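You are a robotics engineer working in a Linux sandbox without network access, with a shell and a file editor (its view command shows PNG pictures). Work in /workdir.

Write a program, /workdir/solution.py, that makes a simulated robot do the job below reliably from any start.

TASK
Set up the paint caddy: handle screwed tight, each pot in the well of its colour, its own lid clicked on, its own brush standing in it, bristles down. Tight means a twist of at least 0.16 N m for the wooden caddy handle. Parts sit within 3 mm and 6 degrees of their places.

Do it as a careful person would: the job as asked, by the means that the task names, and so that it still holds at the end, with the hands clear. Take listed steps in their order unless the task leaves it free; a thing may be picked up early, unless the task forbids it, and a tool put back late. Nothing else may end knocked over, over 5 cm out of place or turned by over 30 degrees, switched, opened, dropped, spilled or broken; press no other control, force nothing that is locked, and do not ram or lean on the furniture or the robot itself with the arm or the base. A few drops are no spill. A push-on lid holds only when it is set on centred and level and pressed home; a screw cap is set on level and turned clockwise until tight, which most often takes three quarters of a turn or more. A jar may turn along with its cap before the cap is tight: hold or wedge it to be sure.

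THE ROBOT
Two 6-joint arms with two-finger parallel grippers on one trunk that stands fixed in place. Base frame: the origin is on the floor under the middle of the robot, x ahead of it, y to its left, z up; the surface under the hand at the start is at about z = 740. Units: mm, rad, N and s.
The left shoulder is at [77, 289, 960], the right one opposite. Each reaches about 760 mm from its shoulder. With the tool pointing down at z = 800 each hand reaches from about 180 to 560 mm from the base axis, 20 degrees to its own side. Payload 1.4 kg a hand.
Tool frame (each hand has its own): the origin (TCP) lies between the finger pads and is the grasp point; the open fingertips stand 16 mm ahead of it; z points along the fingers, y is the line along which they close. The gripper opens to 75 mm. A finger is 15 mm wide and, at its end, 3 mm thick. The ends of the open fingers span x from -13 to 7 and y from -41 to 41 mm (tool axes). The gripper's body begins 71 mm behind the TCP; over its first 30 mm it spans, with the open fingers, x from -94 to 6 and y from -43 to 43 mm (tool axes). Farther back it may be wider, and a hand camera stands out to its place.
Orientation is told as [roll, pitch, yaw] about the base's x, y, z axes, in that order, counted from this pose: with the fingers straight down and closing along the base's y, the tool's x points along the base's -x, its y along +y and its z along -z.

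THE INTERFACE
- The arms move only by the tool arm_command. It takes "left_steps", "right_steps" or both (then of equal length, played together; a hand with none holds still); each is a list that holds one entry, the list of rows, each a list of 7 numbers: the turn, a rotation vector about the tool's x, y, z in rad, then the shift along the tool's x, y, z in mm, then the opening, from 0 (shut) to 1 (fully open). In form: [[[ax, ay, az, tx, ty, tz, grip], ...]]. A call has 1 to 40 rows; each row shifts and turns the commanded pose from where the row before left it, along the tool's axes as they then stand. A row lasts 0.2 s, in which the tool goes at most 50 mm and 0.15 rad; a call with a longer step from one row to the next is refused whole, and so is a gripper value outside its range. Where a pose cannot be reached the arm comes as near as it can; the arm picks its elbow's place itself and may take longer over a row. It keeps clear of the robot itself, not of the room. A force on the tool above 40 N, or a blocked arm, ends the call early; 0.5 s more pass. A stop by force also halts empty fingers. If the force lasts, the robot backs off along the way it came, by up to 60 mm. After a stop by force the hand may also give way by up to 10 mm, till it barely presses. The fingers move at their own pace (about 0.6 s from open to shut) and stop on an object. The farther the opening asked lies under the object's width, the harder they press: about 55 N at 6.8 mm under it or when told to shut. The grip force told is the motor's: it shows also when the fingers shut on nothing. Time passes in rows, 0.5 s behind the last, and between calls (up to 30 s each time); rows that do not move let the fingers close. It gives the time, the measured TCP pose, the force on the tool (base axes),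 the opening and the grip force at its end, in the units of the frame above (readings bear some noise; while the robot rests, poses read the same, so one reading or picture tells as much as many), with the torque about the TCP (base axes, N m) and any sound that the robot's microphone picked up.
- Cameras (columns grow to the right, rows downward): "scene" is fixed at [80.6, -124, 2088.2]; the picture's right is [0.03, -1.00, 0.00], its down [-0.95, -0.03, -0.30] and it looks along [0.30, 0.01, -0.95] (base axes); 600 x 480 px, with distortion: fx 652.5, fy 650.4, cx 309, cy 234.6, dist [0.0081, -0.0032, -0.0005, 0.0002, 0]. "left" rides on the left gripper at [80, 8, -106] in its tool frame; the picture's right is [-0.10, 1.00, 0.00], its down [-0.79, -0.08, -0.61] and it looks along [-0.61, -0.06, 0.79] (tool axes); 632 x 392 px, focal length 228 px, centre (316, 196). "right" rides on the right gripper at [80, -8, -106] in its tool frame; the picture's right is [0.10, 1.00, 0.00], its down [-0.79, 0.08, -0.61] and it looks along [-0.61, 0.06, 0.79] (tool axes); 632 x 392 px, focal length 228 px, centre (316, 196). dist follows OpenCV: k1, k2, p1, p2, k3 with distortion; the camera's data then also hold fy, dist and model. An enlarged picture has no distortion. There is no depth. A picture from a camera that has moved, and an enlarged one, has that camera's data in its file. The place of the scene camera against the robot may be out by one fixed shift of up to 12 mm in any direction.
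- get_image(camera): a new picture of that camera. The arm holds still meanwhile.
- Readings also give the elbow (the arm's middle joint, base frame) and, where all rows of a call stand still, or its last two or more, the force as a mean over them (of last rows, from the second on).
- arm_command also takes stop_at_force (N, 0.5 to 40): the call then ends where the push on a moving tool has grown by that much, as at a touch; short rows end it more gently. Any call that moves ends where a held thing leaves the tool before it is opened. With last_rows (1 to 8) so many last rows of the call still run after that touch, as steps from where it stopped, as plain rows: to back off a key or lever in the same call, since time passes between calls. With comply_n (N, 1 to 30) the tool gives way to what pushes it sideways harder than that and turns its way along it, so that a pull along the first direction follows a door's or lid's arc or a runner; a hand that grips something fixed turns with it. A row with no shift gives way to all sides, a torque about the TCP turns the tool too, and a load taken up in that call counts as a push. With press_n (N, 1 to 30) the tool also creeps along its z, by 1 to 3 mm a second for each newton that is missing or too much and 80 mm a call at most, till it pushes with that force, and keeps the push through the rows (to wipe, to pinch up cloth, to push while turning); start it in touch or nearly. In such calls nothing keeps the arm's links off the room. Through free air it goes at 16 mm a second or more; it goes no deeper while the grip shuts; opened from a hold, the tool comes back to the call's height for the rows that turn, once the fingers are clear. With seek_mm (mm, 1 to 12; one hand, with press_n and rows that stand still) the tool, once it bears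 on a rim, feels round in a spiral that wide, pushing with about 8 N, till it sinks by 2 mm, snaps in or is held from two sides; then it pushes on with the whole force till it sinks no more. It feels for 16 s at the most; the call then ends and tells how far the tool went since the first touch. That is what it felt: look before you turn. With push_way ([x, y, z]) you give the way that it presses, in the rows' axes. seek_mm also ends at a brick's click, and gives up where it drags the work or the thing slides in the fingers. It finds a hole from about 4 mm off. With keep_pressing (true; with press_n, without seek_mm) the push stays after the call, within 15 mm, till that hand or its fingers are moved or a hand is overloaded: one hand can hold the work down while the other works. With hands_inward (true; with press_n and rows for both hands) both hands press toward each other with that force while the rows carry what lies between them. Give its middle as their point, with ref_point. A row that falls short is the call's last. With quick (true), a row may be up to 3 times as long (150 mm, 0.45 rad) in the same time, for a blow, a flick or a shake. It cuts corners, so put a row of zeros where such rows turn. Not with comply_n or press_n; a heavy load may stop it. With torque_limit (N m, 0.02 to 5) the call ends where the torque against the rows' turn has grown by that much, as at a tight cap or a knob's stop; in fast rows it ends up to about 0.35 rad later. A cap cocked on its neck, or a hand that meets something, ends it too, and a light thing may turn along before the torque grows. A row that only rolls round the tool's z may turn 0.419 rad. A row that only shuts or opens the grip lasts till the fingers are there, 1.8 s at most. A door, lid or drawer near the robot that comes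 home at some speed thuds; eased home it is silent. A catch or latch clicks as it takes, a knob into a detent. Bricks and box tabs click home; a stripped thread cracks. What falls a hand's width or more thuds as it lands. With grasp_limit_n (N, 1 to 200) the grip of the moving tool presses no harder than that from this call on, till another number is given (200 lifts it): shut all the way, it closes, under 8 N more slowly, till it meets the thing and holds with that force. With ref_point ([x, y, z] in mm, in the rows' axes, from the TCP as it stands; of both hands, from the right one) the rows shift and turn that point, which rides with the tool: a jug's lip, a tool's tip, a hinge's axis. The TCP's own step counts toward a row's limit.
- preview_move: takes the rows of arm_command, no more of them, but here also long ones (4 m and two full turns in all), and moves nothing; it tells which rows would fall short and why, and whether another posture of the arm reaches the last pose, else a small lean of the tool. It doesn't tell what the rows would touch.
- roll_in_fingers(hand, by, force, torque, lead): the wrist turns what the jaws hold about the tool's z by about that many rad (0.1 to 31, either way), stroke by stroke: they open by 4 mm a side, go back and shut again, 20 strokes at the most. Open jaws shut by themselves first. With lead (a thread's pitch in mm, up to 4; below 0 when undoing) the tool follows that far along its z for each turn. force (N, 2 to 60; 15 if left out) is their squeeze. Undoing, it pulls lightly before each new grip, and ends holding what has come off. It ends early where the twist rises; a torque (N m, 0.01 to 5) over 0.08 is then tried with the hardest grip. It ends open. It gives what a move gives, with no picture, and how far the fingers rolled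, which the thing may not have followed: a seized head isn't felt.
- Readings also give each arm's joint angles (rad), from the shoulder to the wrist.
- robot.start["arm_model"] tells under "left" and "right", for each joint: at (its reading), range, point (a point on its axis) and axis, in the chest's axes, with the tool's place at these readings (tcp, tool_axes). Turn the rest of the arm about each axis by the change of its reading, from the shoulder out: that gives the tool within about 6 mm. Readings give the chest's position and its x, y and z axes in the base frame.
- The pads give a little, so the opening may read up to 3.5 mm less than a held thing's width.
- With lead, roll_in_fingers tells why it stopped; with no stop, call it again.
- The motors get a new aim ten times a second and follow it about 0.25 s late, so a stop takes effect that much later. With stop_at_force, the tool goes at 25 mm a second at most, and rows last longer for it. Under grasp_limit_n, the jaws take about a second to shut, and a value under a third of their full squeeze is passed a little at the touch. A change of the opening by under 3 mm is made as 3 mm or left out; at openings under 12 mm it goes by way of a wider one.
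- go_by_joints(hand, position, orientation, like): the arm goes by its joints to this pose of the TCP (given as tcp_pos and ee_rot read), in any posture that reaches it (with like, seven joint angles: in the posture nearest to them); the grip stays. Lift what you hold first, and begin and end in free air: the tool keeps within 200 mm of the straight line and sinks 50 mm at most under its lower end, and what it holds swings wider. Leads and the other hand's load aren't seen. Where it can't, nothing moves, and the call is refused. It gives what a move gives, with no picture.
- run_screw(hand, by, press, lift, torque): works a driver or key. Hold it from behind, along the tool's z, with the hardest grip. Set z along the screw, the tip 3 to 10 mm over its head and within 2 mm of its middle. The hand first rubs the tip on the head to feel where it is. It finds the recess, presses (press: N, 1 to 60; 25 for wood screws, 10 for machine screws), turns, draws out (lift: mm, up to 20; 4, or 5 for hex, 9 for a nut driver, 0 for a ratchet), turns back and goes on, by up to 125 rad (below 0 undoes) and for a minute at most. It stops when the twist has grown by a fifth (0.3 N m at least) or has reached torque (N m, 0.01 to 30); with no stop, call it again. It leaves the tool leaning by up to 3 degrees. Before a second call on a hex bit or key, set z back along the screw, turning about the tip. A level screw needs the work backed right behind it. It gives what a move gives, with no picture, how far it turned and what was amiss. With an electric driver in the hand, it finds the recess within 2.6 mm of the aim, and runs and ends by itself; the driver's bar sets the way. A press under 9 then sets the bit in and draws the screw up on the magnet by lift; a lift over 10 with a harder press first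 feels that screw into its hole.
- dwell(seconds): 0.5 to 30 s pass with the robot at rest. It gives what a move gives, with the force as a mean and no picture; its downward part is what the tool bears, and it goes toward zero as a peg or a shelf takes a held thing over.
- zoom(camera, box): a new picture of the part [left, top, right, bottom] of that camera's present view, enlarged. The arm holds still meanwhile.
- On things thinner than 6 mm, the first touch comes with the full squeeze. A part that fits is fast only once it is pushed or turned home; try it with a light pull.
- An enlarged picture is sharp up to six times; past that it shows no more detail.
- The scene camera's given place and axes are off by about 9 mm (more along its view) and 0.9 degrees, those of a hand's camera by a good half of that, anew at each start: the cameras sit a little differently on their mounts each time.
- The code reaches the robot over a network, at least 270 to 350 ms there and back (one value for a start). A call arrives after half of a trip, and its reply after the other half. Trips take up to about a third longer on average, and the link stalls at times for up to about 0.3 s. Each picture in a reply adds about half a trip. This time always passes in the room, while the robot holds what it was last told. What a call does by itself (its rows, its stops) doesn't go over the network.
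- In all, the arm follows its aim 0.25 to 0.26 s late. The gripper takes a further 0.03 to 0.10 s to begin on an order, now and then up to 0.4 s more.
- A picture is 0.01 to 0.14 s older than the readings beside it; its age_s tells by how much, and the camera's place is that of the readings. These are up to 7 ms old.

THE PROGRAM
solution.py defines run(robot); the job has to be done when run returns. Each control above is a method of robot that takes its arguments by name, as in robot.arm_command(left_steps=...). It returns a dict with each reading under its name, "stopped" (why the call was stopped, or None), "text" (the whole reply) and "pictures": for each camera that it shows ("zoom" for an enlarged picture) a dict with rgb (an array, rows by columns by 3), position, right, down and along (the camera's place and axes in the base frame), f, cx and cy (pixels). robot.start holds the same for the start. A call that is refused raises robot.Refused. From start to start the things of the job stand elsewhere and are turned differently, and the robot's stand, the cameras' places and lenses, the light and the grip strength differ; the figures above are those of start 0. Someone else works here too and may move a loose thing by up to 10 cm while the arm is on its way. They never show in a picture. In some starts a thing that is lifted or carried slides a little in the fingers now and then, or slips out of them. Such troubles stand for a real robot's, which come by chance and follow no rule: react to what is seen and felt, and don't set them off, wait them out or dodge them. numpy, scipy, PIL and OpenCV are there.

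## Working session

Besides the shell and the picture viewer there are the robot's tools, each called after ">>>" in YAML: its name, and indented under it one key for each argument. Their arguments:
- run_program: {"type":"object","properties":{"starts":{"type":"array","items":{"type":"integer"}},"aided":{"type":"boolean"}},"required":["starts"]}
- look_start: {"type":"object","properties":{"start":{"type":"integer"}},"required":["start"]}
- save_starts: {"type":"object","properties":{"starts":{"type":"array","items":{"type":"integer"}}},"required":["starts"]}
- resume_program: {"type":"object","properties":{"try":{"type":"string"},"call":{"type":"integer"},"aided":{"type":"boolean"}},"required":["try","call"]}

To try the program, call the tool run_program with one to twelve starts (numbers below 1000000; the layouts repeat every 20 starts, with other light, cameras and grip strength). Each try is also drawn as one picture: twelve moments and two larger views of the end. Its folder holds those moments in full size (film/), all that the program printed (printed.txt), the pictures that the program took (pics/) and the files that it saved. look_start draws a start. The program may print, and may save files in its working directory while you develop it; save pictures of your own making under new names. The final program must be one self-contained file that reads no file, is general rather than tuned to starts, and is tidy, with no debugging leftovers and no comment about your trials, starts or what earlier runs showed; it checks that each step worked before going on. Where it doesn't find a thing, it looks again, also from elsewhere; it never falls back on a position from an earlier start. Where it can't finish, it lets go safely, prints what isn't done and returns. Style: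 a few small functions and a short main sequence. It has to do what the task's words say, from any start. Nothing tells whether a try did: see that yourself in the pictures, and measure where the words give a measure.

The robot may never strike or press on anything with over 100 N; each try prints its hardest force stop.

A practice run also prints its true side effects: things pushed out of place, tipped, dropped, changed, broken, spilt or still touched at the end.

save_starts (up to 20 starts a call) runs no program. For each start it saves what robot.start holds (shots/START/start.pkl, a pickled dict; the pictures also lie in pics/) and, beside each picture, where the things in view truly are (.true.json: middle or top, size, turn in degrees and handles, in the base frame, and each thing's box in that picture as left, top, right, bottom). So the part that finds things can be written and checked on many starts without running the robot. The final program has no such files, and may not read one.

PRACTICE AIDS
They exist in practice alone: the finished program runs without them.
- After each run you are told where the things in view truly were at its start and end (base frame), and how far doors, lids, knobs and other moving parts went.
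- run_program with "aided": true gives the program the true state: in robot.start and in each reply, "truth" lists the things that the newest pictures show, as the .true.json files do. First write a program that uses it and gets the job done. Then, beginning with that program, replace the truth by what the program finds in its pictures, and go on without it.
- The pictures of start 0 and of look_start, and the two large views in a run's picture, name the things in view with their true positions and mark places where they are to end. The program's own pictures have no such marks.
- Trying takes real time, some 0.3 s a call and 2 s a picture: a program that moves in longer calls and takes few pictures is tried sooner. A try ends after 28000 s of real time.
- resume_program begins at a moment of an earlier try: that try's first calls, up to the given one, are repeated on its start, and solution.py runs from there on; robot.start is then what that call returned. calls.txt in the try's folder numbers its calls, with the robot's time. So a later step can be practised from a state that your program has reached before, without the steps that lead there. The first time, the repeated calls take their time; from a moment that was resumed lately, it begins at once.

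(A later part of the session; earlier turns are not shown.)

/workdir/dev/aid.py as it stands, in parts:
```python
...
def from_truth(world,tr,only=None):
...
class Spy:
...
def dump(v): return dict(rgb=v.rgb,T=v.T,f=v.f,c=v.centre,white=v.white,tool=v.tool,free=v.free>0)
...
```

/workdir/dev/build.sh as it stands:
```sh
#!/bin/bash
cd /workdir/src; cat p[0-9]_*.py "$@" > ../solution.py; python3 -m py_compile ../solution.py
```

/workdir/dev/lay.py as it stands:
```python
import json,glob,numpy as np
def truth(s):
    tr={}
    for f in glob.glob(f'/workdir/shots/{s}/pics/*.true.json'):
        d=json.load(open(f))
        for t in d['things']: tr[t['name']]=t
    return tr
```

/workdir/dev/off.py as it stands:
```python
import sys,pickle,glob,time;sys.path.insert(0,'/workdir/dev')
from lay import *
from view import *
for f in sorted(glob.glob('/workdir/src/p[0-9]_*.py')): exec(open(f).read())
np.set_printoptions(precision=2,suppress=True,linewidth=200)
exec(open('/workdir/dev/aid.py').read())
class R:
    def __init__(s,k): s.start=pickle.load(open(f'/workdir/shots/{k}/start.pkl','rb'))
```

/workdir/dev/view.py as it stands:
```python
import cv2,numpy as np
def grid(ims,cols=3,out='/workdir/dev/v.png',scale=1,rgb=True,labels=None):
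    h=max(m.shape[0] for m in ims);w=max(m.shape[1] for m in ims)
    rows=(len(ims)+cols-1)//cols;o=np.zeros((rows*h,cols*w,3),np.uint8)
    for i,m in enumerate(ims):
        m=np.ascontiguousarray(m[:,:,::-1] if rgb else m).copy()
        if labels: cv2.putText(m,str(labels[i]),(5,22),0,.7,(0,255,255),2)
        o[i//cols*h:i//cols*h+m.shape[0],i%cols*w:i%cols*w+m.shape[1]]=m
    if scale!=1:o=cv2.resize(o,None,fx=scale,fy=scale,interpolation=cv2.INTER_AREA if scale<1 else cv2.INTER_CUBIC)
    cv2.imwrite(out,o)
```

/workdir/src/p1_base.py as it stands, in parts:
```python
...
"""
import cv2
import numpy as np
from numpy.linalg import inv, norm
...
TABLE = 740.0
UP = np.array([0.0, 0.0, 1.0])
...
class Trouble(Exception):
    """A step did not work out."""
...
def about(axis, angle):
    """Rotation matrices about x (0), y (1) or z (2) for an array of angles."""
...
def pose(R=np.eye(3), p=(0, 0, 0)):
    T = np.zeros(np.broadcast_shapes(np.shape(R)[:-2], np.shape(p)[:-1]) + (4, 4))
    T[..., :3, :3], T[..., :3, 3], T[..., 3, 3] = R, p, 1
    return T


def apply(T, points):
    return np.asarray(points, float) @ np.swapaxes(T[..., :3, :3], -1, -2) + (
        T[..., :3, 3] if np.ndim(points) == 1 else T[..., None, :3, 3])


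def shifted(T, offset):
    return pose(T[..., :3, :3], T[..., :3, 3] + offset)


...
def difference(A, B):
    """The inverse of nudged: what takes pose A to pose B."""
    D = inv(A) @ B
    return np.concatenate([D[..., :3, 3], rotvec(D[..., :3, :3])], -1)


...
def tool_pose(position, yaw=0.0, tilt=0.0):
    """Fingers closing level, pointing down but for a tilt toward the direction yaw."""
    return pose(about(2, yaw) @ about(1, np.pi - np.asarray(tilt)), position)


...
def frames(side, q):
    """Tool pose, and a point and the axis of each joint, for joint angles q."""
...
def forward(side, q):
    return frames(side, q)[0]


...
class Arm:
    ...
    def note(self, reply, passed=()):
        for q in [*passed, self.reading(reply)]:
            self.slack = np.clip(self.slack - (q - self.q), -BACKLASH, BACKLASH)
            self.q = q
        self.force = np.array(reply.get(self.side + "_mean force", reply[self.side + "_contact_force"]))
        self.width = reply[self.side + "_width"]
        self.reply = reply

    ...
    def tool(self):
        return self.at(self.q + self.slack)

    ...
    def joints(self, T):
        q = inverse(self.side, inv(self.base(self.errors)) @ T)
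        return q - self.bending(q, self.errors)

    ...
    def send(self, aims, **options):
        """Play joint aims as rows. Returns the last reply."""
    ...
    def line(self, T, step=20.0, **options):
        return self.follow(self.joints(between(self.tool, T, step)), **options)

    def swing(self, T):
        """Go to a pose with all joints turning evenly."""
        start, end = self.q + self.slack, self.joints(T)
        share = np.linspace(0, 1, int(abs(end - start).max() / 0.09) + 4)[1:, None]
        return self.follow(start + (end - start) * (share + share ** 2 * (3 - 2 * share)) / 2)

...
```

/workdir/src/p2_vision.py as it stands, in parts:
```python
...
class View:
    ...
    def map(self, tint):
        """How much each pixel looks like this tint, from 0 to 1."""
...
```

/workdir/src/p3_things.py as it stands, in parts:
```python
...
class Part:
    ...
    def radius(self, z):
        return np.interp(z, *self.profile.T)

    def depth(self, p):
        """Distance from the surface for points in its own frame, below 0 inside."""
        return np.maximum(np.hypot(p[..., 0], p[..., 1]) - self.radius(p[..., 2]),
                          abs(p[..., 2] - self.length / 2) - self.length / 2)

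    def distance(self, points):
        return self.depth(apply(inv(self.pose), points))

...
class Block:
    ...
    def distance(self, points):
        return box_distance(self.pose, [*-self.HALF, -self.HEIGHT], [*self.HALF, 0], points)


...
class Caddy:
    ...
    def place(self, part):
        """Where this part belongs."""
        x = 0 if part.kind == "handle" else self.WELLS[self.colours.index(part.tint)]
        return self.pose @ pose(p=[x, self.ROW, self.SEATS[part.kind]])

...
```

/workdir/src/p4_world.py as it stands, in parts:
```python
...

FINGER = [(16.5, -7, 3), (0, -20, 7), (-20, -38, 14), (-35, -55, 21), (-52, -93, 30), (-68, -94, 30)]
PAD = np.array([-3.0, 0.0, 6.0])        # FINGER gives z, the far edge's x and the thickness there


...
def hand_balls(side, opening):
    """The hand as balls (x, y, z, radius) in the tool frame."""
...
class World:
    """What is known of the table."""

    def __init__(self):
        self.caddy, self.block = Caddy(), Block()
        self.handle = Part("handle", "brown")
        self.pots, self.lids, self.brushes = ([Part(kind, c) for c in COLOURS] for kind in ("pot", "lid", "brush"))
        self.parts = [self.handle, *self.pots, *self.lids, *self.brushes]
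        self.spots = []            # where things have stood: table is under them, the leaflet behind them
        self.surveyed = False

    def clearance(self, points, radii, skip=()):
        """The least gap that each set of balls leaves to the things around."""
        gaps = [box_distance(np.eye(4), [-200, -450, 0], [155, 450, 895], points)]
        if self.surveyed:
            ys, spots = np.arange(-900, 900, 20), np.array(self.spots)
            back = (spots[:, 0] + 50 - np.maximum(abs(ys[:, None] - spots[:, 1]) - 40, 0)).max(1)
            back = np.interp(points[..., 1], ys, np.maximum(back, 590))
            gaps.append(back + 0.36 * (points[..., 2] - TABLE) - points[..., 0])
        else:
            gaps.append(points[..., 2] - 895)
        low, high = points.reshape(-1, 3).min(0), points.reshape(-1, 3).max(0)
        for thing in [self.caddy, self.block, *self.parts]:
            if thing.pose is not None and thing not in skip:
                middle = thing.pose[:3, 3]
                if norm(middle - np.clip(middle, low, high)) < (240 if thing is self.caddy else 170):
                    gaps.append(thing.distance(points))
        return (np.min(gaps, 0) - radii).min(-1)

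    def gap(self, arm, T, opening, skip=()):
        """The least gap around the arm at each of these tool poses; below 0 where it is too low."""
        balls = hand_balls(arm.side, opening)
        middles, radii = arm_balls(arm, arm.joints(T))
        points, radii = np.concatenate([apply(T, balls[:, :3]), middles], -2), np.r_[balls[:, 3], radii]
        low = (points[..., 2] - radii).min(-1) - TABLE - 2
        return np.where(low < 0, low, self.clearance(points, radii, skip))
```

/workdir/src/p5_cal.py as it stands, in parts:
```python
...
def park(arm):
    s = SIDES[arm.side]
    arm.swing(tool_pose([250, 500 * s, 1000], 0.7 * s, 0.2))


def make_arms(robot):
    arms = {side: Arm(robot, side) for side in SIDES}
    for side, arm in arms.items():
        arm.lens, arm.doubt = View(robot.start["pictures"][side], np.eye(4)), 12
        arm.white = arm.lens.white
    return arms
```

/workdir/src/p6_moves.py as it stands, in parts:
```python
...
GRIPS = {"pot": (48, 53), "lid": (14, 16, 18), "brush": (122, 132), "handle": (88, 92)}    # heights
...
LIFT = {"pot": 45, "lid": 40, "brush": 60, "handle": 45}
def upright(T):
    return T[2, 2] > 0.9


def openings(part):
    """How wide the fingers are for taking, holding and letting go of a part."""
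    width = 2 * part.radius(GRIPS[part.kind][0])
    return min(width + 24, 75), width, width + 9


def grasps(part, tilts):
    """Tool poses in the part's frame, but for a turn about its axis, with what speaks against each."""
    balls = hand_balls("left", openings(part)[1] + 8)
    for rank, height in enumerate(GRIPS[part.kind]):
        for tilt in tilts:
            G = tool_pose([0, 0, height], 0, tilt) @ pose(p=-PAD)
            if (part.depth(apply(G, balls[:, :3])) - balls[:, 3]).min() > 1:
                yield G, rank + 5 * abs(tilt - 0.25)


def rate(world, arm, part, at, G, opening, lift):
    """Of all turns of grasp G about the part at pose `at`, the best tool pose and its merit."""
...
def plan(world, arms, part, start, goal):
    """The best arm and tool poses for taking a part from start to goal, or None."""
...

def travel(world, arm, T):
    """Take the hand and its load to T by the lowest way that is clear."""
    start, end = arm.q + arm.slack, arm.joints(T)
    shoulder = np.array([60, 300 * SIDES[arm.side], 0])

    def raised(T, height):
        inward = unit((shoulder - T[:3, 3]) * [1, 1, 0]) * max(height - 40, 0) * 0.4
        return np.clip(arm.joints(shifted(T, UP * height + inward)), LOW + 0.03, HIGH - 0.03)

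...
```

```bash
cd /workdir; cat > dev/e7.py <<'E'

KP=np.array([80,80,80,10,10,10.])
def jac(arm,q,p=None):
    T,pts,ax=frames(arm.side,q);p=T[:3,3] if p is None else p
    return np.vstack([np.cross(ax,p-pts).T/1000,ax.T])
def run(robot):
    robot=Spy(robot);arms=make_arms(robot);log=[]
    for a in arms.values(): park(a)
    a=arms['right'];a.opening=0
    for T in (tool_pose([330,-230,760],0.2,0.),tool_pose([380,-120,760],0.5,.6)):
        a.swing(shifted(T,UP*190));a.line(T);a.line(shifted(T,-UP*25),4)
        q0=a.q.copy();T0=a.tool
        def rec(tag):
            r=a.reply;W=np.r_[a.force,r['right_ft_torque']];d=difference(T0,a.tool)
            log.append((a.aim.copy(),a.q.copy(),W));print(tag,a.force,a.tool[:3,3]-T0[:3,3],np.degrees(d[3:]),(a.aim-a.q)*1000,np.round(-jac(a,a.q).T@W*100),r['stopped'])
        rec('touch')
        for F in ([0,0,-4],[0,0,-8],[0,0,-14],[2,0,-14],[-2,0,-14],[0,2,-14],[0,-2,-14],[0,0,-22],[0,0,-30],[0,0,-2]):
            aim=q0+jac(a,q0,apply(forward('right',q0),[3,0,16]))[:3].T@F/KP
            a.note(a.send(list(np.linspace(a.aim,aim,5)[1:])+[aim]*3));rec(F)
        r=robot.arm_command(right_steps=[[[0,0,0,0,0,0,0]]*10],press_n=15,push_way=list(T0[:3,:3].T@-UP));a.note(r);rec('press');print(r['text'][:200].replace('\n',' '))
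        r=robot.go_by_joints(hand='right',position=list(a.tool[:3,3]+UP*60),orientation=r['right_ee_rot']);a.note(r);a.aim=a.q.copy()
        a.line(shifted(T,UP*190))
    pickle.dump(log,open('log.pkl','wb'))
E
dev/build.sh ../dev/aid.py ../dev/e7.py
```

```text
(no output)
```

>>> run_program:
  starts: [7]
  aided: true

```text
start 7: the program ran to its end; ended at 88 s after 34 calls; force stops 0; side effects: none; picture: runs/011_start7/film.png
truly, at the start (base frame, mm): paint caddy middle [459.0, -57.0, 764.0], turned -91.0 degrees; red paint pot middle [395.0, 249.0, 771.0], turned -36.0 degrees; red chubby brush middle [509.0, -369.0, 822.0], turned -107.0 degrees; yellow paint pot middle [531.0, 334.0, 771.0], turned -46.0 degrees; yellow chubby brush middle [496.0, -413.0, 822.0], turned -107.0 degrees; green paint pot middle [575.0, 46.0, 771.0], turned -127.0 degrees; green chubby brush middle [482.0, -457.0, 822.0], turned -107.0 degrees; blue paint pot middle [616.0, -66.0, 771.0], turned 147.0 degrees; blue chubby brush middle [522.0, -324.0, 822.0], turned -107.0 degrees; wooden caddy handle middle [652.0, -311.0, 757.0], turned 153.0 degrees; red funnel lid middle [589.0, -208.0, 751.0], turned 21.0 degrees; yellow funnel lid middle [299.0, 118.0, 751.0], turned 112.0 degrees; green funnel lid middle [351.0, -443.0, 751.0], turned -15.0 degrees; blue funnel lid middle [336.0, -90.0, 751.0], turned 164.0 degrees; brush block middle [502.0, -391.0, 764.0], turned -107.0 degrees
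truly, at the end (base frame, mm): paint caddy middle [459.0, -57.0, 764.0], turned -91.0 degrees; red paint pot middle [395.0, 249.0, 771.0], turned -36.0 degrees; red chubby brush middle [509.0, -369.0, 822.0], turned -107.0 degrees; yellow paint pot middle [531.0, 334.0, 771.0], turned -46.0 degrees; yellow chubby brush middle [496.0, -413.0, 822.0], turned -107.0 degrees; green paint pot middle [575.0, 46.0, 771.0], turned -127.0 degrees; green chubby brush middle [482.0, -457.0, 822.0], turned -107.0 degrees; blue paint pot middle [616.0, -66.0, 771.0], turned 147.0 degrees; blue chubby brush middle [522.0, -324.0, 822.0], turned -107.0 degrees; wooden caddy handle middle [652.0, -311.0, 757.0], turned 153.0 degrees; red funnel lid middle [589.0, -208.0, 751.0], turned 21.0 degrees; yellow funnel lid middle [299.0, 118.0, 751.0], turned 112.0 degrees; green funnel lid middle [351.0, -443.0, 751.0], turned -15.0 degrees; blue funnel lid middle [336.0, -90.0, 751.0], turned 164.0 degrees; brush block middle [502.0, -391.0, 764.0], turned -107.0 degrees; leaflet middle [769.0, 32.0, 873.0], turned -88.0 degrees
   7.   2.] None
[0, 0, -30] [-0.3  0.2 27.5] [ 0.5 -0.2  0.4] [ 0.  -0.2  0. ] [  -1.4   95.2   42.1 -139.     6.7    0.6] [  -8.  701.  315. -132.    7.   -0.] None
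[0, 0, -2] [0.1 0.4 6.3] [ 0.1 -0.3  1.1] [ 0. -0.  0.] [ -2.1   9.7   3.5 -13.3   2.4   1.9] [ -9. 170.  89. -20.   8.  -4.] None
press [-1.3 -0.3 12.1] [ 0.6 -0.2  0.9] [ 0. -0.  0.] [ -2.6   5.2   5.4 -11.8   0.5   1.4] [  0. 290.  94. -81.   4.  -1.] None
clock: 44.5 left_tcp_pos: [249.6, 498.9, 1001.3] left_ee_rot: [-0.004, -0.21, 0.7] left_contact_force: [0.3, 1.1, 0.3] left_mean force: [0.58, 0.57, 0.47] left_ft_torque: [0.0, 0.02, 0.01] left_width:
touch [-10.5  -6.   25.8] [0. 0. 0.] [0. 0. 0.] [   7.4  113.7    5.8 -153.9   10.8   -8. ] [  3. 599.  16. -63.  -1.   0.] None
[0, 0, -4] [2.  0.9 1.6] [-1.2 -0.6  1.3] [0.  0.3 0.1] [-0.2 24.1 12.4 26.5 -0.2 -1.9] [ 11. 105. 140.  71.  -3.  -2.] None
[0, 0, -8] [3.  1.2 2.8] [-2.9 -1.1  0.9] [-0.1  0.7  0.1] [ 2.6 42.4 21.6 58.   2.2  0.3] [ 15. 160. 205. 100.  -9.   3.] None
[0, 0, -14] [4.5 2.2 4.5] [-4.2 -1.9  0.3] [-0.1  1.   0.1] [  1.2  66.6  37.7 111.2   1.   -0.1] [ 12. 264. 333. 165.  -3.  -2.] None
[2, 0, -14] [3.2 2.1 4.3] [-3.9 -1.8  0.4] [-0.1  0.9  0. ] [-2.8 62.3 28.  72.3 15.6 -3.4] [ -8. 230. 272. 133.   6.  -3.] None
[-2, 0, -14] [5.8 2.1 5.7] [-6.2 -2.5 -0.6] [-0.3  1.3  0. ] [  3.8  71.8  43.9 151.7 -13.3   5.3] [ 36. 323. 404. 199. -16.   3.] None
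[0, 2, -14] [4.6 0.7 5.1] [-5.1 -1.7 -0.1] [-0.3  1.   0. ] [  7.   63.9  30.7  90.9 -26.4   7.2] [ 64. 265. 310. 150. -35.   7.] None
[0, -2, -14] [4.  3.8 5.4] [-4.6 -2.5 -0.1] [-0.1  1.1  0. ] [ -3.2  69.4  42.4 135.8  29.5  -7.1] [-46. 296. 363. 178.  24.  -9.] None
[0, 0, -22] [5.8 2.6 9.1] [-2.4 -1.3  1. ] [-0.1  0.5  0.1] [0. 0. 0. 0. 0. 0.] [ 25. 431. 481. 224. -11.  -1.] stopped in row 7 (right hand): the arm was blocked (hand on something outside); the commanded pose is now the measured one
[0, 0, -30] [ 1.2  0.4 22.2] [-8.8 -4.1 -4.3] [-0.1  1.9 -0.1] [0. 0. 0. 0. 0. 0.] [  5. 757. 531. 219.  -3.   3.] None
[0, 0, -2] [-0.3 -0.3 22.7] [-9.2 -4.4 -4.8] [-0.1  2.  -0.1] [-1.8  3.2 -4.5 -3.2 -2.5 -0.2] [  4. 739. 467. 186.  -4.   2.] None
press [ 1.9  1.  17.5] [-8.3 -3.8 -3. ] [-0.1  2.3 -0.1] [ -1.7   9.2   7.8 -23.5  -2.4  -0.1] [  4. 628. 479. 203.   1.  -3.] None
clock: 83.5 left_tcp_pos: [249.1, 498.4, 1001.1] left_ee_rot: [-0.004, -0.211, 0.7] left_contact_force: [0.1, 0.1, -0.3] left_mean force: [-0.02, -0.06, 0.2] left_ft_torque: [-0.01, 0.01, 0.0] left_wi
```

```bash
cd /workdir; cat runs/011_start7/printed.txt | cut -c1-260; grep -i -e stopped -e sound runs/011_start7/replies.txt
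```

```text
touch [-1.5  0.4 19. ] [0. 0. 0.] [-0.  0. -0.] [ -5.2  71.6  16.8 -78.5  10.4   8.1] [ -26.  465.  172. -116.   20.    1.] None
[0, 0, -4] [-0.2  0.3  6.7] [ 0.1 -0.   1.2] [-0. -0. -0.] [ -1.7  16.2   6.8 -23.3   2.9   2.3] [-12. 172.  77. -31.  11.  -1.] None
[0, 0, -8] [-0.4  0.3  6.9] [ 0.1 -0.   1.2] [-0. -0. -0.] [ -0.2  28.3  12.  -41.    3.8   1.8] [-13. 170.  68. -40.   9.   0.] None
[0, 0, -14] [ 0.2  0.  12.9] [0.4 0.1 1.1] [-0.  -0.1 -0. ] [ -1.4  45.4  21.  -67.5   5.1   0.6] [ -1. 340. 167. -49.   3.   2.] None
[2, 0, -14] [-2.2 -0.1 13.8] [0.9 0.2 1.2] [-0.  -0.2 -0. ] [  -3.    39.9   11.5 -116.6   11.9   -1.1] [ -15.  311.   72. -115.   10.   -1.] None
[-2, 0, -14] [ 2.1  0.4 15.7] [0.2 0.  1. ] [-0.  -0.1 -0. ] [ -2.3  51.8  30.4 -18.3  -3.6   3.9] [  2. 453. 287. -13.  -1.   2.] None
[0, 2, -14] [-0.3 -1.2 14.3] [0.5 1.  1.1] [-0.2 -0.1 -0. ] [ -0.   44.2  19.2 -80.9 -27.3   8.6] [ 26. 360. 150. -75. -15.  10.] None
[0, -2, -14] [-0.6  1.9 13.5] [ 0.2 -0.3  0.9] [ 0.  -0.1 -0. ] [ -5.9  48.3  21.6 -53.9  36.5  -6.4] [-58. 346. 158. -63.  40.  -7.] None
[0, 0, -22] [ 0.1  0.  20.4] [ 0.5 -0.2  0.8] [ 0.  -0.1  0. ] [  -2.4   71.    30.9 -103.     4.9    0.6] [ -2. 528. 250. -87.   7.   2.] None
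[0, 0, -30] [-0.3  0.2 27.5] [ 0.5 -0.2  0.4] [ 0.  -0.2  0. ] [  -1.4   95.2   42.1 -139.     6.7    0.6] [  -8.  701.  315. -132.    7.   -0.] None
[0, 0, -2] [0.1 0.4 6.3] [ 0.1 -0.3  1.1] [ 0. -0.  0.] [ -2.1   9.7   3.5 -13.3   2.4   1.9] [ -9. 170.  89. -20.   8.  -4.] None
press [-1.3 -0.3 12.1] [ 0.6 -0.2  0.9] [ 0. -0.  0.] [ -2.6   5.2   5.4 -11.8   0.5   1.4] [  0. 290.  94. -81.   4.  -1.] None
clock: 44.5 left_tcp_pos: [249.6, 498.9, 1001.3] left_ee_rot: [-0.004, -0.21, 0.7] left_contact_force: [0.3, 1.1, 0.3] left_mean force: [0.58, 0.57, 0.47] left_ft_torque: [0.0, 0.02, 0.01] left_width:
touch [-10.5  -6.   25.8] [0. 0. 0.] [0. 0. 0.] [   7.4  113.7    5.8 -153.9   10.8   -8. ] [  3. 599.  16. -63.  -1.   0.] None
[0, 0, -4] [2.  0.9 1.6] [-1.2 -0.6  1.3] [0.  0.3 0.1] [-0.2 24.1 12.4 26.5 -0.2 -1.9] [ 11. 105. 140.  71.  -3.  -2.] None
[0, 0, -8] [3.  1.2 2.8] [-2.9 -1.1  0.9] [-0.1  0.7  0.1] [ 2.6 42.4 21.6 58.   2.2  0.3] [ 15. 160. 205. 100.  -9.   3.] None
[0, 0, -14] [4.5 2.2 4.5] [-4.2 -1.9  0.3] [-0.1  1.   0.1] [  1.2  66.6  37.7 111.2   1.   -0.1] [ 12. 264. 333. 165.  -3.  -2.] None
[2, 0, -14] [3.2 2.1 4.3] [-3.9 -1.8  0.4] [-0.1  0.9  0. ] [-2.8 62.3 28.  72.3 15.6 -3.4] [ -8. 230. 272. 133.   6.  -3.] None
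[-2, 0, -14] [5.8 2.1 5.7] [-6.2 -2.5 -0.6] [-0.3  1.3  0. ] [  3.8  71.8  43.9 151.7 -13.3   5.3] [ 36. 323. 404. 199. -16.   3.] None
[0, 2, -14] [4.6 0.7 5.1] [-5.1 -1.7 -0.1] [-0.3  1.   0. ] [  7.   63.9  30.7  90.9 -26.4   7.2] [ 64. 265. 310. 150. -35.   7.] None
[0, -2, -14] [4.  3.8 5.4] [-4.6 -2.5 -0.1] [-0.1  1.1  0. ] [ -3.2  69.4  42.4 135.8  29.5  -7.1] [-46. 296. 363. 178.  24.  -9.] None
[0, 0, -22] [5.8 2.6 9.1] [-2.4 -1.3  1. ] [-0.1  0.5  0.1] [0. 0. 0. 0. 0. 0.] [ 25. 431. 481. 224. -11.  -1.] stopped in row 7 (right hand): the arm was blocked (hand on something outside); the commanded pose is now the measured one
[0, 0, -30] [ 1.2  0.4 22.2] [-8.8 -4.1 -4.3] [-0.1  1.9 -0.1] [0. 0. 0. 0. 0. 0.] [  5. 757. 531. 219.  -3.   3.] None
[0, 0, -2] [-0.3 -0.3 22.7] [-9.2 -4.4 -4.8] [-0.1  2.  -0.1] [-1.8  3.2 -4.5 -3.2 -2.5 -0.2] [  4. 739. 467. 186.  -4.   2.] None
press [ 1.9  1.  17.5] [-8.3 -3.8 -3. ] [-0.1  2.3 -0.1] [ -1.7   9.2   7.8 -23.5  -2.4  -0.1] [  4. 628. 479. 203.   1.  -3.] None
clock: 83.5 left_tcp_pos: [249.1, 498.4, 1001.1] left_ee_rot: [-0.004, -0.211, 0.7] left_contact_force: [0.1, 0.1, -0.3] left_mean force: [-0.02, -0.06, 0.2] left_ft_torque: [-0.01, 0.01, 0.0] left_wi
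stopped in row 7 (right hand): the arm was blocked (hand on something outside); the commanded pose is now the measured one
```

```bash
cd /workdir; python3 - <<'E'
import pickle,numpy as np
np.set_printoptions(precision=2,suppress=True,linewidth=200)
log=pickle.load(open('runs/008_start3/log.pkl','rb'))
for L in log:
    F=np.array([l[4] for l in L]);lead=np.array([l[1]-l[3] for l in L])*1000
    print(F.mean(0),F.std(0));print(np.linalg.lstsq(np.c_[lead,np.ones(len(F))],F,rcond=None)[0].T)
E
grep -e '^#' -e 'right_mean' -e right_ft -e right_tcp -e right_ee runs/011_start7/replies.txt | tr '\n' ' ' | sed 's/#/\n#/g; s/right_//g' | cut -c1-230 | sed -n 2,24p
```

```text
[-0.25  0.08 -0.16] [1.2  0.53 0.67]
[[ 0.02 -0.04  0.05 -0.    0.    0.01 -0.08]
 [ 0.04  0.01 -0.01  0.   -0.    0.01  0.04]
 [-0.03  0.01  0.03 -0.01 -0.    0.01  0.04]]
[ 0.11 -0.11  0.06] [0.84 0.63 0.74]
[[ 0.02 -0.04  0.05  0.01 -0.01  0.    0.02]
 [ 0.04  0.01 -0.02 -0.    0.01  0.   -0.01]
 [ 0.    0.01  0.05  0.01 -0.   -0.01  0.03]]
[ 0.09  0.03 -0.09] [0.95 0.55 0.66]
[[-0.01 -0.03  0.04  0.01  0.01 -0.    0.09]
 [-0.02 -0.    0.02  0.01 -0.01  0.01  0.08]
 [-0.    0.01  0.04  0.   -0.01  0.   -0.05]]
[ 0.04 -0.06 -0.01] [0.88 0.69 0.63]
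[[-0.   -0.04  0.05 -0.01  0.    0.   -0.15]
 [-0.02 -0.02  0.04  0.   -0.01 -0.01 -0.18]
 [-0.    0.    0.03 -0.   -0.01  0.   -0.07]]
#1 arm_command {'left_steps': 22} tcp_pos: [277.2, -279.9, 968.0] ee_rot: [0.012, -0.003, 0.004] mean force: [0.07, -0.21, -0.31] ft_torque: [-0.01, 0.0, 0.01] 
#2 arm_command {'steps': 14} tcp_pos: [250.2, -500.8, 998.8] ee_rot: [0.0, -0.201, -0.702] mean force: [-0.9, 0.88, -0.31] ft_torque: [-0.02, 0.06, -0.03] 
#3 arm_command {'steps': 16} tcp_pos: [330.1, -229.7, 952.7] ee_rot: [0.002, -0.005, 0.202] mean force: [-1.14, -0.44, -0.51] ft_torque: [0.0, 0.0, -0.03] 
#4 arm_command {'steps': 12} tcp_pos: [329.5, -228.9, 760.6] ee_rot: [0.0, -0.002, 0.204] mean force: [-0.19, -0.33, 0.44] ft_torque: [-0.01, 0.02, 0.02] 
#5 arm_command {'steps': 9} tcp_pos: [329.4, -230.7, 754.0] ee_rot: [0.0, 0.002, 0.197] mean force: [-1.52, 0.41, 19.04] ft_torque: [0.04, -0.01, 0.04] 
#6 arm_command {'steps': 7} tcp_pos: [329.3, -230.0, 755.2] ee_rot: [0.002, 0.002, 0.201] mean force: [-0.22, 0.34, 6.71] ft_torque: [0.03, -0.01, 0.01] 
#7 arm_command {'steps': 7} tcp_pos: [329.3, -230.4, 754.9] ee_rot: [0.002, 0.002, 0.199] mean force: [-0.41, 0.31, 6.9] ft_torque: [0.0, 0.02, 0.02] 
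#8 arm_command {'steps': 7} tcp_pos: [329.3, -230.0, 754.3] ee_rot: [0.002, 0.002, 0.199] mean force: [0.2, 0.02, 12.87] ft_torque: [0.01, -0.03, 0.02] 
#9 arm_command {'steps': 7} tcp_pos: [330.1, -230.2, 754.4] ee_rot: [0.0, 0.0, 0.199] mean force: [-2.24, -0.07, 13.81] ft_torque: [-0.01, 0.01, 0.01] 
#10 arm_command {'steps': 7} tcp_pos: [328.6, -229.5, 754.4] ee_rot: [0.002, 0.003, 0.203] mean force: [2.11, 0.41, 15.67] ft_torque: [-0.01, -0.06, 0.02] 
#11 arm_command {'steps': 7} tcp_pos: [329.0, -228.0, 754.5] ee_rot: [0.005, 0.002, 0.203] mean force: [-0.29, -1.22, 14.29] ft_torque: [0.0, -0.03, 0.05] 
#12 arm_command {'steps': 7} tcp_pos: [329.4, -231.4, 754.4] ee_rot: [-0.002, 0.001, 0.199] mean force: [-0.58, 1.93, 13.51] ft_torque: [0.04, 0.02, 0.02] 
#13 arm_command {'steps': 7} tcp_pos: [329.2, -230.1, 754.0] ee_rot: [0.0, 0.001, 0.2] mean force: [0.09, 0.04, 20.35] ft_torque: [0.03, 0.0, 0.02] 
#14 arm_command {'steps': 7} tcp_pos: [329.2, -230.4, 753.5] ee_rot: [0.0, 0.001, 0.199] mean force: [-0.35, 0.18, 27.5] ft_torque: [-0.04, 0.02, 0.01] 
#15 arm_command {'steps': 7} tcp_pos: [329.2, -229.9, 755.1] ee_rot: [0.002, 0.002, 0.201] mean force: [0.14, 0.44, 6.32] ft_torque: [0.0, -0.02, -0.02] 
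#16 arm_command {'steps': 10, 'press_n': 15, 'push_way': [np.float64(-0.010074352047004916), np.float64(8.644139974941251e-05), np.float64(0.9999492486915111)]} tcp_pos: [329.5, -230.0, 754.1] ee_rot: [0.0, 0.003, 0.201] mean forc
#17 go_by_joints {'hand': 'right', 'position': [np.float64(327.7291121490871), np.float64(-230.6582881262171), np.float64(812.6137069538867)], 'orientation': [0.0, 0.003, 0.201]} tcp_pos: [332.6, -228.9, 805.5] ee_rot: [0.002, -0.
#18 arm_command {'steps': 10} tcp_pos: [327.4, -231.4, 959.2] ee_rot: [0.0, 0.014, 0.199] mean force: [-0.01, -0.09, -0.67] ft_torque: [0.0, -0.02, -0.01] 
#19 arm_command {'steps': 13} tcp_pos: [380.2, -121.1, 959.8] ee_rot: [0.005, -0.59, 0.497] mean force: [1.64, 0.82, 0.75] ft_torque: [0.0, 0.03, 0.0] 
#20 arm_command {'steps': 12} tcp_pos: [374.9, -122.7, 766.2] ee_rot: [0.003, -0.579, 0.498] mean force: [0.3, -0.63, 0.93] ft_torque: [0.02, 0.04, -0.01] 
#21 arm_command {'steps': 10} tcp_pos: [370.0, -125.2, 755.7] ee_rot: [0.003, -0.56, 0.499] mean force: [-10.51, -6.02, 25.82] ft_torque: [-0.09, 0.19, 0.0] 
#22 arm_command {'steps': 7} tcp_pos: [369.2, -125.5, 757.2] ee_rot: [0.004, -0.556, 0.497] mean force: [2.03, 0.87, 1.61] ft_torque: [0.05, -0.05, -0.02] 
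#23 arm_command {'steps': 7} tcp_pos: [367.5, -127.2, 756.5] ee_rot: [0.005, -0.548, 0.497] mean force: [3.0, 1.2, 2.78] ft_torque: [-0.01, -0.03, 0.0] 
```

```bash
cd /workdir; grep -n -i -e "reach" -e "short" runs/011_start7/replies.txt | cut -c1-300; cat >> src/p6_moves.py <<'E'


def free_spots(world, part):
    """Places on the table with room around them, those that both arms reach well first."""
    grid = np.stack(np.meshgrid(np.arange(290, 560, 20.0), np.arange(-400, 401, 20.0), [TABLE + 10]), -1).reshape(-1, 3)
    table = cv2.convexHull(np.float32(world.spots)[:, :2])
    grid = grid[[cv2.pointPolygonTest(table, (x, y), True) > -25 for x, y, _ in grid]]
    room = np.min([thing.distance(grid) for thing in world.things() if thing is not part], 0)
    merit = 3 * np.minimum(room, 95) - 0.5 * norm(grid[:, :2] - [340, 0.4 * world.caddy.pose[1, 3]], axis=1)
    spots = []
    for k in np.argsort(-merit):
        if room[k] > 45 and all(norm(grid[k, :2] - spot[:2]) > 50 for spot in spots):
            spots.append(grid[k] - 10 * UP)
    return spots[:8]


def stroke_plan(world, arms):
    """The arm, and its tool poses around the seated handle, for the longest clockwise stroke."""
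    handle, best = world.handle, (-np.inf, None)
    seat = world.caddy.place(handle)
    for G, cost in grasps(handle, np.radians(np.arange(0, 61, 7.5))):
        T = pose(about(2, np.radians(np.arange(170, -170, -5))), seat[:3, 3]) @ G
        for arm in arms:
            free = np.minimum(arm.room(T), arm.room(shifted(T, UP * 45))) > 0.07
            if free.any():
                free[free] = world.gap(arm, T[free], 60, [handle]) > 8
            for run in np.split(np.arange(len(T)), np.flatnonzero(np.diff(free)) + 1):
                merit = min(len(run), 24) - 2 * cost
                if free[run[0]] and len(run) > 5 and merit > best[0]:
                    spare = max(len(run) - 20, 0) // 2
                    best = merit, (arm, G, T[run[spare:len(run) - spare]])
    return best[1]
E
python3 - <<'E'
s=open('/workdir/src/p4_world.py').read()
s=s.replace('''    def clearance(self''','''    def things(self):
        return [thing for thing in (self.caddy, self.block, *self.parts) if thing.pose is not None]

    def clearance(self''').replace('''in [self.caddy, self.block, *self.parts]:
            if thing.pose is not None and thing not in skip:''','''in self.things():
            if thing not in skip:''')
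open('/workdir/src/p4_world.py','w').write(s)
E
cat > dev/t.py <<'E'
exec(open('/workdir/dev/off.py').read())
for s in range(20):
    arms=make_arms(R(s));w=World();from_truth(w,truth(s));o=[];t0=time.time();h=w.handle
    arm,G,T=stroke_plan(w,arms.values())
    o+=[arm.side,int(np.degrees(np.arccos(-G[2,2]))),len(T)*5]
    for k,sp in enumerate(free_spots(w,h)):
        r=plan(w,arms.values(),h,h.pose,pose(p=sp))
        if r and rate(w,arm,h,pose(p=sp),G,60,45)[1] is not None: o+=[k,sp,r[0].side,int(np.degrees(np.arccos(-r[1][2,2]))),int(np.degrees(np.arccos(-r[2][2,2])))];break
    print(s,*o,round(time.time()-t0,1))
E
python3 dev/t.py
```

```text
685:right hand out of reach, approached as far as the arm can: row 4 (row 4: the arm would meet the robot's body; short by 33.0 mm and 0.105 rad)Traceback (most recent call last):
  File "/workdir/dev/t.py", line 6, in <module>
    for k,sp in enumerate(free_spots(w,h)):
                          ~~~~~~~~~~^^^^^
  File "<string>", line 105, in free_spots
cv2.error: OpenCV(4.12.0) /io/opencv/modules/imgproc/src/convhull.cpp:143: error: (-215:Assertion failed) total >= 0 && (depth == CV_32F || depth == CV_32S) in function 'convexHull'
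```

```bash
cd /workdir; sed -i 's/np.float32(world.spots)\[:, :2\]/np.float32(world.spots)[:, :2].copy()/' src/p6_moves.py; python3 dev/t.py
```

```text
0 right 29 100 0 [350.  20. 740.] left 43 44 0.9
1 left 15 100 5.8
2 left 15 100 0 [330.  40. 740.] left 36 52 0.8
3 left 22 105 6.2
4 left 22 105 0 [330.   0. 740.] left 20 67 0.8
5 left 15 105 0 [330.  20. 740.] right 12 75 0.9
6 right 59 105 4.1
7 right 15 105 1.8
8 right 22 100 0 [ 350. -120.  740.] right 20 67 0.8
9 left 22 100 3.5
10 left 15 105 4.6
11 left 15 105 6.1
12 left 45 100 0 [330.   0. 740.] left 20 67 0.8
13 left 22 100 0 [430. -40. 740.] right 14 75 0.9
14 left 15 100 0 [290.  60. 740.] right 36 52 0.9
15 left 15 100 1 [290.   0. 740.] left 20 67 1.4
16 left 15 105 4.8
17 left 15 105 0 [350. 100. 740.] right 20 67 1.1
18 left 15 100 0 [330.  40. 740.] left 20 67 0.9
19 left 15 105 0 [370. 200. 740.] left 12 75 1.0
```

```bash
cd /workdir; python3 - <<'E'
s=open('src/p6_moves.py').read()
a=s.index('def grasps(');b=s.index('def travel(')
s=s[:a]+'''def grasps(part):
    """Tool poses in the part's frame, but for a turn about its axis, and what speaks against each."""
    tilts, ranks = (a.ravel() for a in np.meshgrid(np.radians(np.arange(-135, 136, 7.5)), range(len(GRIPS[part.kind]))))
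    G = tool_pose(np.take(GRIPS[part.kind], ranks)[:, None] * UP, 0, tilts) @ pose(p=-PAD)
    balls = hand_balls("left", openings(part)[1] + 8)
    free = (part.depth(apply(G, balls[:, :3])) - balls[:, 3]).min(1) > 1
    return G[free], (ranks + 5 * abs(tilts - 0.25))[free]


def rate(world, arm, part, at, G, opening):
    """Of all turns of grasp G about the part at pose `at`, the best tool pose and its merit."""
    lift = UP * LIFT[part.kind]
    T = at @ pose(about(2, np.radians(np.arange(0, 360, 7.5)))) @ G
    room = np.minimum(arm.room(T), arm.room(shifted(T, lift)))
    usable = (room > 0.04) & ((T @ arm.eye)[:, 2, 3] > TABLE + 20)
    if not usable.any():
        return -np.inf, None
    T, room = T[usable], room[usable]
    gap = np.min([world.gap(arm, shifted(T, lift * k), opening, [part]) for k in (0, 0.4, 1)], 0)
    merit = np.where(gap > 1.5, np.minimum(gap, 12) + 25 * np.minimum(room, 0.3), -np.inf)
    merit -= 0.5 * abs(arm.joints(T)[:, 5])
    return merit.max(), T[np.argmax(merit)]


def choices(world, arms, part, at, opening, among=None):
    """The usable ways to hold a part at a pose: {(arm, grasp number): (merit, tool pose)}."""
    G, cost = grasps(part)
    keys = among if among is not None else [(arm, k) for arm in arms for k in range(len(G))]
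    rated = {(arm, k): rate(world, arm, part, at, G[k], opening) for arm, k in keys}
    return {key: (merit - 0.6 * cost[key[1]], T) for key, (merit, T) in rated.items() if merit > -np.inf}


def best_of(takes, leaves):
    """The arm and its two tool poses for the best grasp that serves at both ends, or None."""
    both = {key: (takes[key][0], leaves[key][0]) for key in takes if key in leaves}
    if both:
        key = max(both, key=lambda key: min(both[key]) + 0.3 * sum(both[key]))
        return key[0], takes[key][1], leaves[key][1]


def lying(part, middle, yaw):
    R = about(2, yaw) @ about(1, -np.pi / 2)
    return pose(R, [*middle[:2], TABLE + part.profile[:, 1].max()]) @ pose(p=-UP * part.length / 2)


def next_move(world, arms, part, leaves):
    """The next move toward the part's place: straight there, or to a stop on the table.

    Returns the arm, its two tool poses, and the pose of the stop if there is one.
    """
    take, _, leave = openings(part)
    takes = choices(world, arms, part, part.pose, take)
    if best_of(takes, leaves):
        return *best_of(takes, leaves), None
    spots = free_spots(world, part)
    stands = [pose(p=spot) for spot in spots] if part.kind != "brush" else []
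    lays = [lying(part, spot, yaw) for spot in spots[:4] for yaw in np.radians([180, 135, 225, 90, 270, 0, 45, 315])]
    for stop in stands + ([] if upright(part.pose) and stands else lays):
        move = best_of(takes, choices(world, arms, part, stop, leave, takes))
        if move:
            onward = leaves if upright(stop) or not stands else choices(world, arms, part, pose(p=stop[:3, 3] * [1, 1, 0] + UP * TABLE), leave)
            if choices(world, arms, part, stop, take, onward):
                return *move, stop
    raise Trouble(f"no way to take the {part.name}")


'''+s[b:]
s=s.replace('''    for G, cost in grasps(handle, np.radians(np.arange(0, 61, 7.5))):
''','''    for k, (G, cost) in enumerate(zip(*grasps(handle))):
''').replace("(arm, G, T[run","(arm, k, T[run")
open('src/p6_moves.py','w').write(s)
E
cat > dev/t.py <<'E'
exec(open('/workdir/dev/off.py').read())
tl=lambda T:'%d'%np.degrees(np.arccos(-T[2,2]))
for s in range(20):
    arms=list(make_arms(R(s)).values());w=World();from_truth(w,truth(s));o=[];t0=time.time()
    for p in w.parts:
        goal=w.caddy.place(p);x=''
        for k in range(4):
            if p is w.handle:
                arm,g,T=stroke_plan(w,arms);leaves={(arm,g):(0,T[0])}
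            else: leaves=choices(w,arms,p,goal,openings(p)[2])
            try: arm,A,B,stop=next_move(w,arms,p,leaves)
            except Trouble as e: x+='FAIL%d'%len(leaves);break
            x+=arm.side[0]+tl(A)+('' if tl(A)==tl(B) else '>'+tl(B))
            if stop is None:break
            p.pose=stop;x+='^' if upright(stop) else '_'
        p.pose=goal;o.append(x)
    print(s,*o,round(time.time()-t0,1),flush=True)
E
python3 dev/t.py
```

```text
0 l43>44^r29 l22 l37 l59 r52 r45 l29 r22 FAIL58 r45 r37 r22 r22 14.9
1 r20>22_r22_r22_r22_ l22 l29 r37 l29 l15 l15 r15 r15 r37 r29 r15 r15 36.6
2 l36>52^l15 l15 l7 l52 l29 l15 l15 r22 r29 l59 r37 r22 r15 18.3
3 FAIL1 l15 l29 r29 l37 l15 l15 r22 r15 r52 r37 r22 r22 16.3
4 l20>67^l22 l15 l29 l59 r37 l15 l29 r15 r15 r45 r29 r22 r15 17.5
5 r12>75^l15 l22 l59 l7 l15 r29 l15 l45 l29 r22 r22 r37 r52 19.5
6 r24>22_r14>75^r59 l15^r37 l15^r45 l22^r52 r52 l45^r37 r45 r45 r45 r45 r45 r45 r52 22.2
7 r39>37_l14>75^r15 l15 l29 r45 r37 r29 r15 r15 r15 r29 r22 r15 r15 23.9
8 r20>67^r22 r45 r52 l29^r37 l15^r15 r22 r29 r15 r15 r29 r22 r22 r22 25.8
9 r9>10_l14>75^l22 l15 l7 l59 l37 l22 l29 r22 l37 r52 r45 r45 r45 23.1
10 FAIL1 l15 l45 l15 l29 l45 l15 l15 l22 r75 r52 r29 r22 22.4
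11 r9>10_l14>75^l15 l15 l0 r45 l22 r45 l15 r15 r15 r45 r37 r15 r15 29.6
12 l20>67^l45 l15 l29 l59 l59 l15 l22 r22 r15 r52 r45 r29 r22 22.0
13 r14>75^l22 r37 l52 l37 l15 r37 l15^r45 l15 l15 r45 r37 r45 r45 27.5
14 r36>52^l15 l15 l29 l45 l15 l37 l0 l0 l15 l37 l45 r45 l22 25.6
15 l20>67^l15 l15 l15 l0 l15 l15 l15 l15 l7 l52 l59 r29 r29 25.8
16 r9>10_l14>75^l15 l15 l0 l15 l22 l29 l15 r29 FAIL83 r75 r52 r29 r22 27.8
17 r20>67^l15 l15 l29 l45 l29 l15 l15 r15 r15 r52 r45 r22 r22 25.3
18 l20>67^l15 l22 l15 l29 l15 l22 l0 l15 l29 r22 r29 r45 l45 25.1
19 l12>75^l15 l15 l29 l45 r15 l15 l15 r15 l22 r52 r45 r22 r15 25.7
```

```bash
cd /workdir; python3 - <<'E'
s=open('src/p6_moves.py').read()
a=s.index('GRIPS =');b=s.index('def travel(')
s=s[:a]+'''GRIPS = {"pot": [(48, 6, 13), (53, 6, 13), (53, 10, 6)],      # height on the part, on the pad; room a side
         "lid": [(14, 6, 9.5), (14, 10, 9.5), (16, 11, 6)],
         "brush": [(122, 6, 12), (132, 6, 12), (128, 11, 6)],
         "handle": [(90, 6, 12), (50, 8, 9), (90, 11, 6), (50, 11, 5)]}
SQUEEZE = {"pot": 20, "lid": 30, "brush": 20, "handle": 30}
LIFT = {"pot": 45, "lid": 40, "brush": 60, "handle": 45}

Grasp = namedtuple("Grasp", "pose width taking leaving cost")   # pose: of the tool in the part's frame
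Move = namedtuple("Move", "arm grasp take leave")               # take, leave: tool poses


def upright(T):
    return T[2, 2] > 0.9


def grasps(part):
    """The ways to hold a part, but for a turn about its axis."""
    found = []
    for rank, (height, depth, room) in enumerate(GRIPS[part.kind]):
        width = 2 * part.radius(height)
        balls = hand_balls("left", width + 5)
        for tilt in np.radians(np.arange(-135, 136, 7.5)):
            G = tool_pose(UP * height, 0, tilt) @ pose(p=[3, 0, -depth])
            if (part.depth(apply(G, balls[:, :3])) - balls[:, 3]).min() > 0.5:
                found.append(Grasp(G, width, min(width + 2 * room, 75), width + 9, 1.5 * rank + 5 * abs(tilt - 0.25)))
    return found


def rate(world, arm, part, at, G, opening):
    """Of all turns of the tool pose G about the part at pose `at`, the best and its merit."""
    lift = UP * LIFT[part.kind]
    T = at @ pose(about(2, np.radians(np.arange(0, 360, 6)))) @ G
    room = np.minimum(arm.room(T), arm.room(shifted(T, lift)))
    usable = (room > 0.04) & ((T @ arm.eye)[:, 2, 3] > TABLE + 20)
    if not usable.any():
        return -np.inf, None
    T, room = T[usable], room[usable]
    gap = np.min([world.gap(arm, shifted(T, lift * k), opening, [part]) for k in (0, 0.4, 1)], 0)
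    merit = np.where(gap > 1.5, np.minimum(gap, 12) + 25 * np.minimum(room, 0.3), -np.inf)
    merit -= 0.5 * abs(arm.joints(T)[:, 5])
    return merit.max(), T[np.argmax(merit)]


def choices(world, part, at, end, among=None):
    """The usable holds at one end of a move ("taking" or "leaving"): {(arm, grasp number): (merit, tool pose)}."""
    options, found = grasps(part), {}
    for arm, k in among if among is not None else product(world.arms, range(len(options))):
        merit, T = rate(world, arm, part, at, options[k].pose, getattr(options[k], end))
        if merit > -np.inf:
            found[arm, k] = merit - 0.6 * options[k].cost, T
    return found


def best_move(part, takes, leaves):
    """The best move by a grasp that serves at both ends, or None."""
    both = {key: (takes[key][0], leaves[key][0]) for key in takes if key in leaves}
    if both:
        key = max(both, key=lambda key: min(both[key]) + 0.3 * sum(both[key]))
        return Move(key[0], grasps(part)[key[1]], takes[key][1], leaves[key][1])


def lying(part, middle, yaw):
    R = about(2, yaw) @ about(1, -np.pi / 2)
    return pose(R, [*middle[:2], TABLE + part.profile[:, 1].max()]) @ pose(p=-UP * part.length / 2)


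def next_move(world, part, leaves, direct=True):
    """The next move toward the part's place, and the pose of a stop on the table if it needs one."""
    takes = choices(world, part, part.pose, "taking")
    if direct and best_move(part, takes, leaves):
        return best_move(part, takes, leaves), None
    spots, onward = free_spots(world, part), dict(leaves)
    for stop in [pose(p=spot) for spot in spots if part.kind != "brush"]:
        if choices(world, part, stop, "taking", leaves):
            sets = choices(world, part, stop, "leaving")
            if best_move(part, takes, sets):
                return best_move(part, takes, sets), stop
            onward.update(sets)
    for spot, yaw in product(spots, np.radians([180, 135, 225, 90, 270, 0, 45, 315])):
        stop = lying(part, spot, yaw)
        move = not upright(part.pose) and best_move(part, takes, choices(world, part, stop, "leaving", takes))
        if move and choices(world, part, stop, "taking", onward):
            return move, stop
    raise Trouble(f"no way to take the {part.name}")


'''+s[b:]
s=s.replace('''def stroke_plan(world, arms):''','def stroke_plan(world):').replace('''    for k, (G, cost) in enumerate(zip(*grasps(handle))):
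        T = pose(about(2, np.radians(np.arange(170, -170, -5))), seat[:3, 3]) @ G
        for arm in arms:''','''    for k, grasp in enumerate(grasps(handle)):
        T = pose(about(2, np.radians(np.arange(170, -170, -5))), seat[:3, 3]) @ grasp.pose
        for arm in world.arms if grasp.width > 30 else []:''').replace("- 2 * cost","- 2 * grasp.cost")
open('src/p6_moves.py','w').write(s)
s=open('src/p4_world.py').read()
s=s.replace('''    def __init__(self):
        self.caddy''','''    def __init__(self, arms):
        self.arms = arms
        self.caddy''').replace('''PAD = np.array([-3.0, 0.0, 6.0])        # FINGER gives z, the far edge's x and the thickness there
''','').replace('FINGER = [','# Along a finger: z, the x of its far edge, its thickness.\nFINGER = [')
open('src/p4_world.py','w').write(s)
s=open('src/p1_base.py').read()
s=s.replace('import cv2\n','from collections import namedtuple\nfrom itertools import product\n\nimport cv2\n')
open('src/p1_base.py','w').write(s)
E
cat > dev/pl.py <<'E'
exec(open('/workdir/dev/off.py').read())
tl=lambda T:'%d'%np.degrees(np.arccos(-T[2,2]))
for s in map(int,sys.argv[2:]):
    w=World(list(make_arms(R(s)).values()));from_truth(w,truth(s));o=[];t0=time.time()
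    for p in w.parts[:int(sys.argv[1])]:
        goal=w.caddy.place(p);x=''
        for k in range(4):
            if p is w.handle:
                arm,g,T=stroke_plan(w);leaves={(arm,g):(0,T[0])}
            else: leaves=choices(w,p,goal,'leaving')
            try: m,stop=next_move(w,p,leaves)
            except Trouble as e: x+='FAIL%d/%d/%d'%(len(choices(w,p,p.pose,'taking')),len(leaves),len(free_spots(w,p)));break
            x+=m.arm.side[0]+tl(m.take)+('' if tl(m.take)==tl(m.leave) else '>'+tl(m.leave))+('w%d'%m.grasp.width if p is w.handle else '')
            if stop is None:break
            p.pose=stop;x+=('^' if upright(stop) else '_')+str(stop[:2,3].round())
        p.pose=goal;o.append(x)
    print(s,*o,round(time.time()-t0,1),flush=True)
E
python3 dev/pl.py 1 `seq 0 9` & python3 dev/pl.py 1 `seq 10 19`; wait
```

```text
0 l43>44w35^[350.  20.]r29w35 4.8
10 r30>59w35^[350.   0.]l15w35 5.2
11 r32>59w35^[330. 200.]l15w35 4.6
1 r17>28w20_[ 291. -141.]r23>75w35^[410. 260.]l15w35 9.4
12 l20>67w35^[330.   0.]l45w35 5.1
2 l35>52w35^[330.  40.]l15w35 5.3
13 r14>75w35^[430. -40.]l22w35 5.2
3 r22>75w35^[330.  20.]l22w35 5.1
14 r35>52w35^[290.  60.]l15w35 5.5
4 l35>52w20^[330.   0.]l22w35 4.9
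15 l35>52w20^[290.  60.]l15w35 5.8
5 r14>75w35^[330.  20.]l15w35 5.1
16 r35>52w35^[290. -20.]l15w35 5.4
17 r21>67w35^[350. 100.]l15w35 5.3
18 l22>75w35^[330.  40.]l15w35 5.7
19 l14>75w35^[370. 200.]l15w35 5.0
6 r12>24w20_[276. -80.]r16>75w35^[330. -80.]r59w35 19.0
7 r39>37w35_[276.  20.]l14>75w35^[330.  20.]r15w35 15.5
8 r21>67w35^[ 350. -120.]r22w35 4.8
9 r9w35_[276.  20.]l16>75w35^[330.  20.]l22w35 14.9
```

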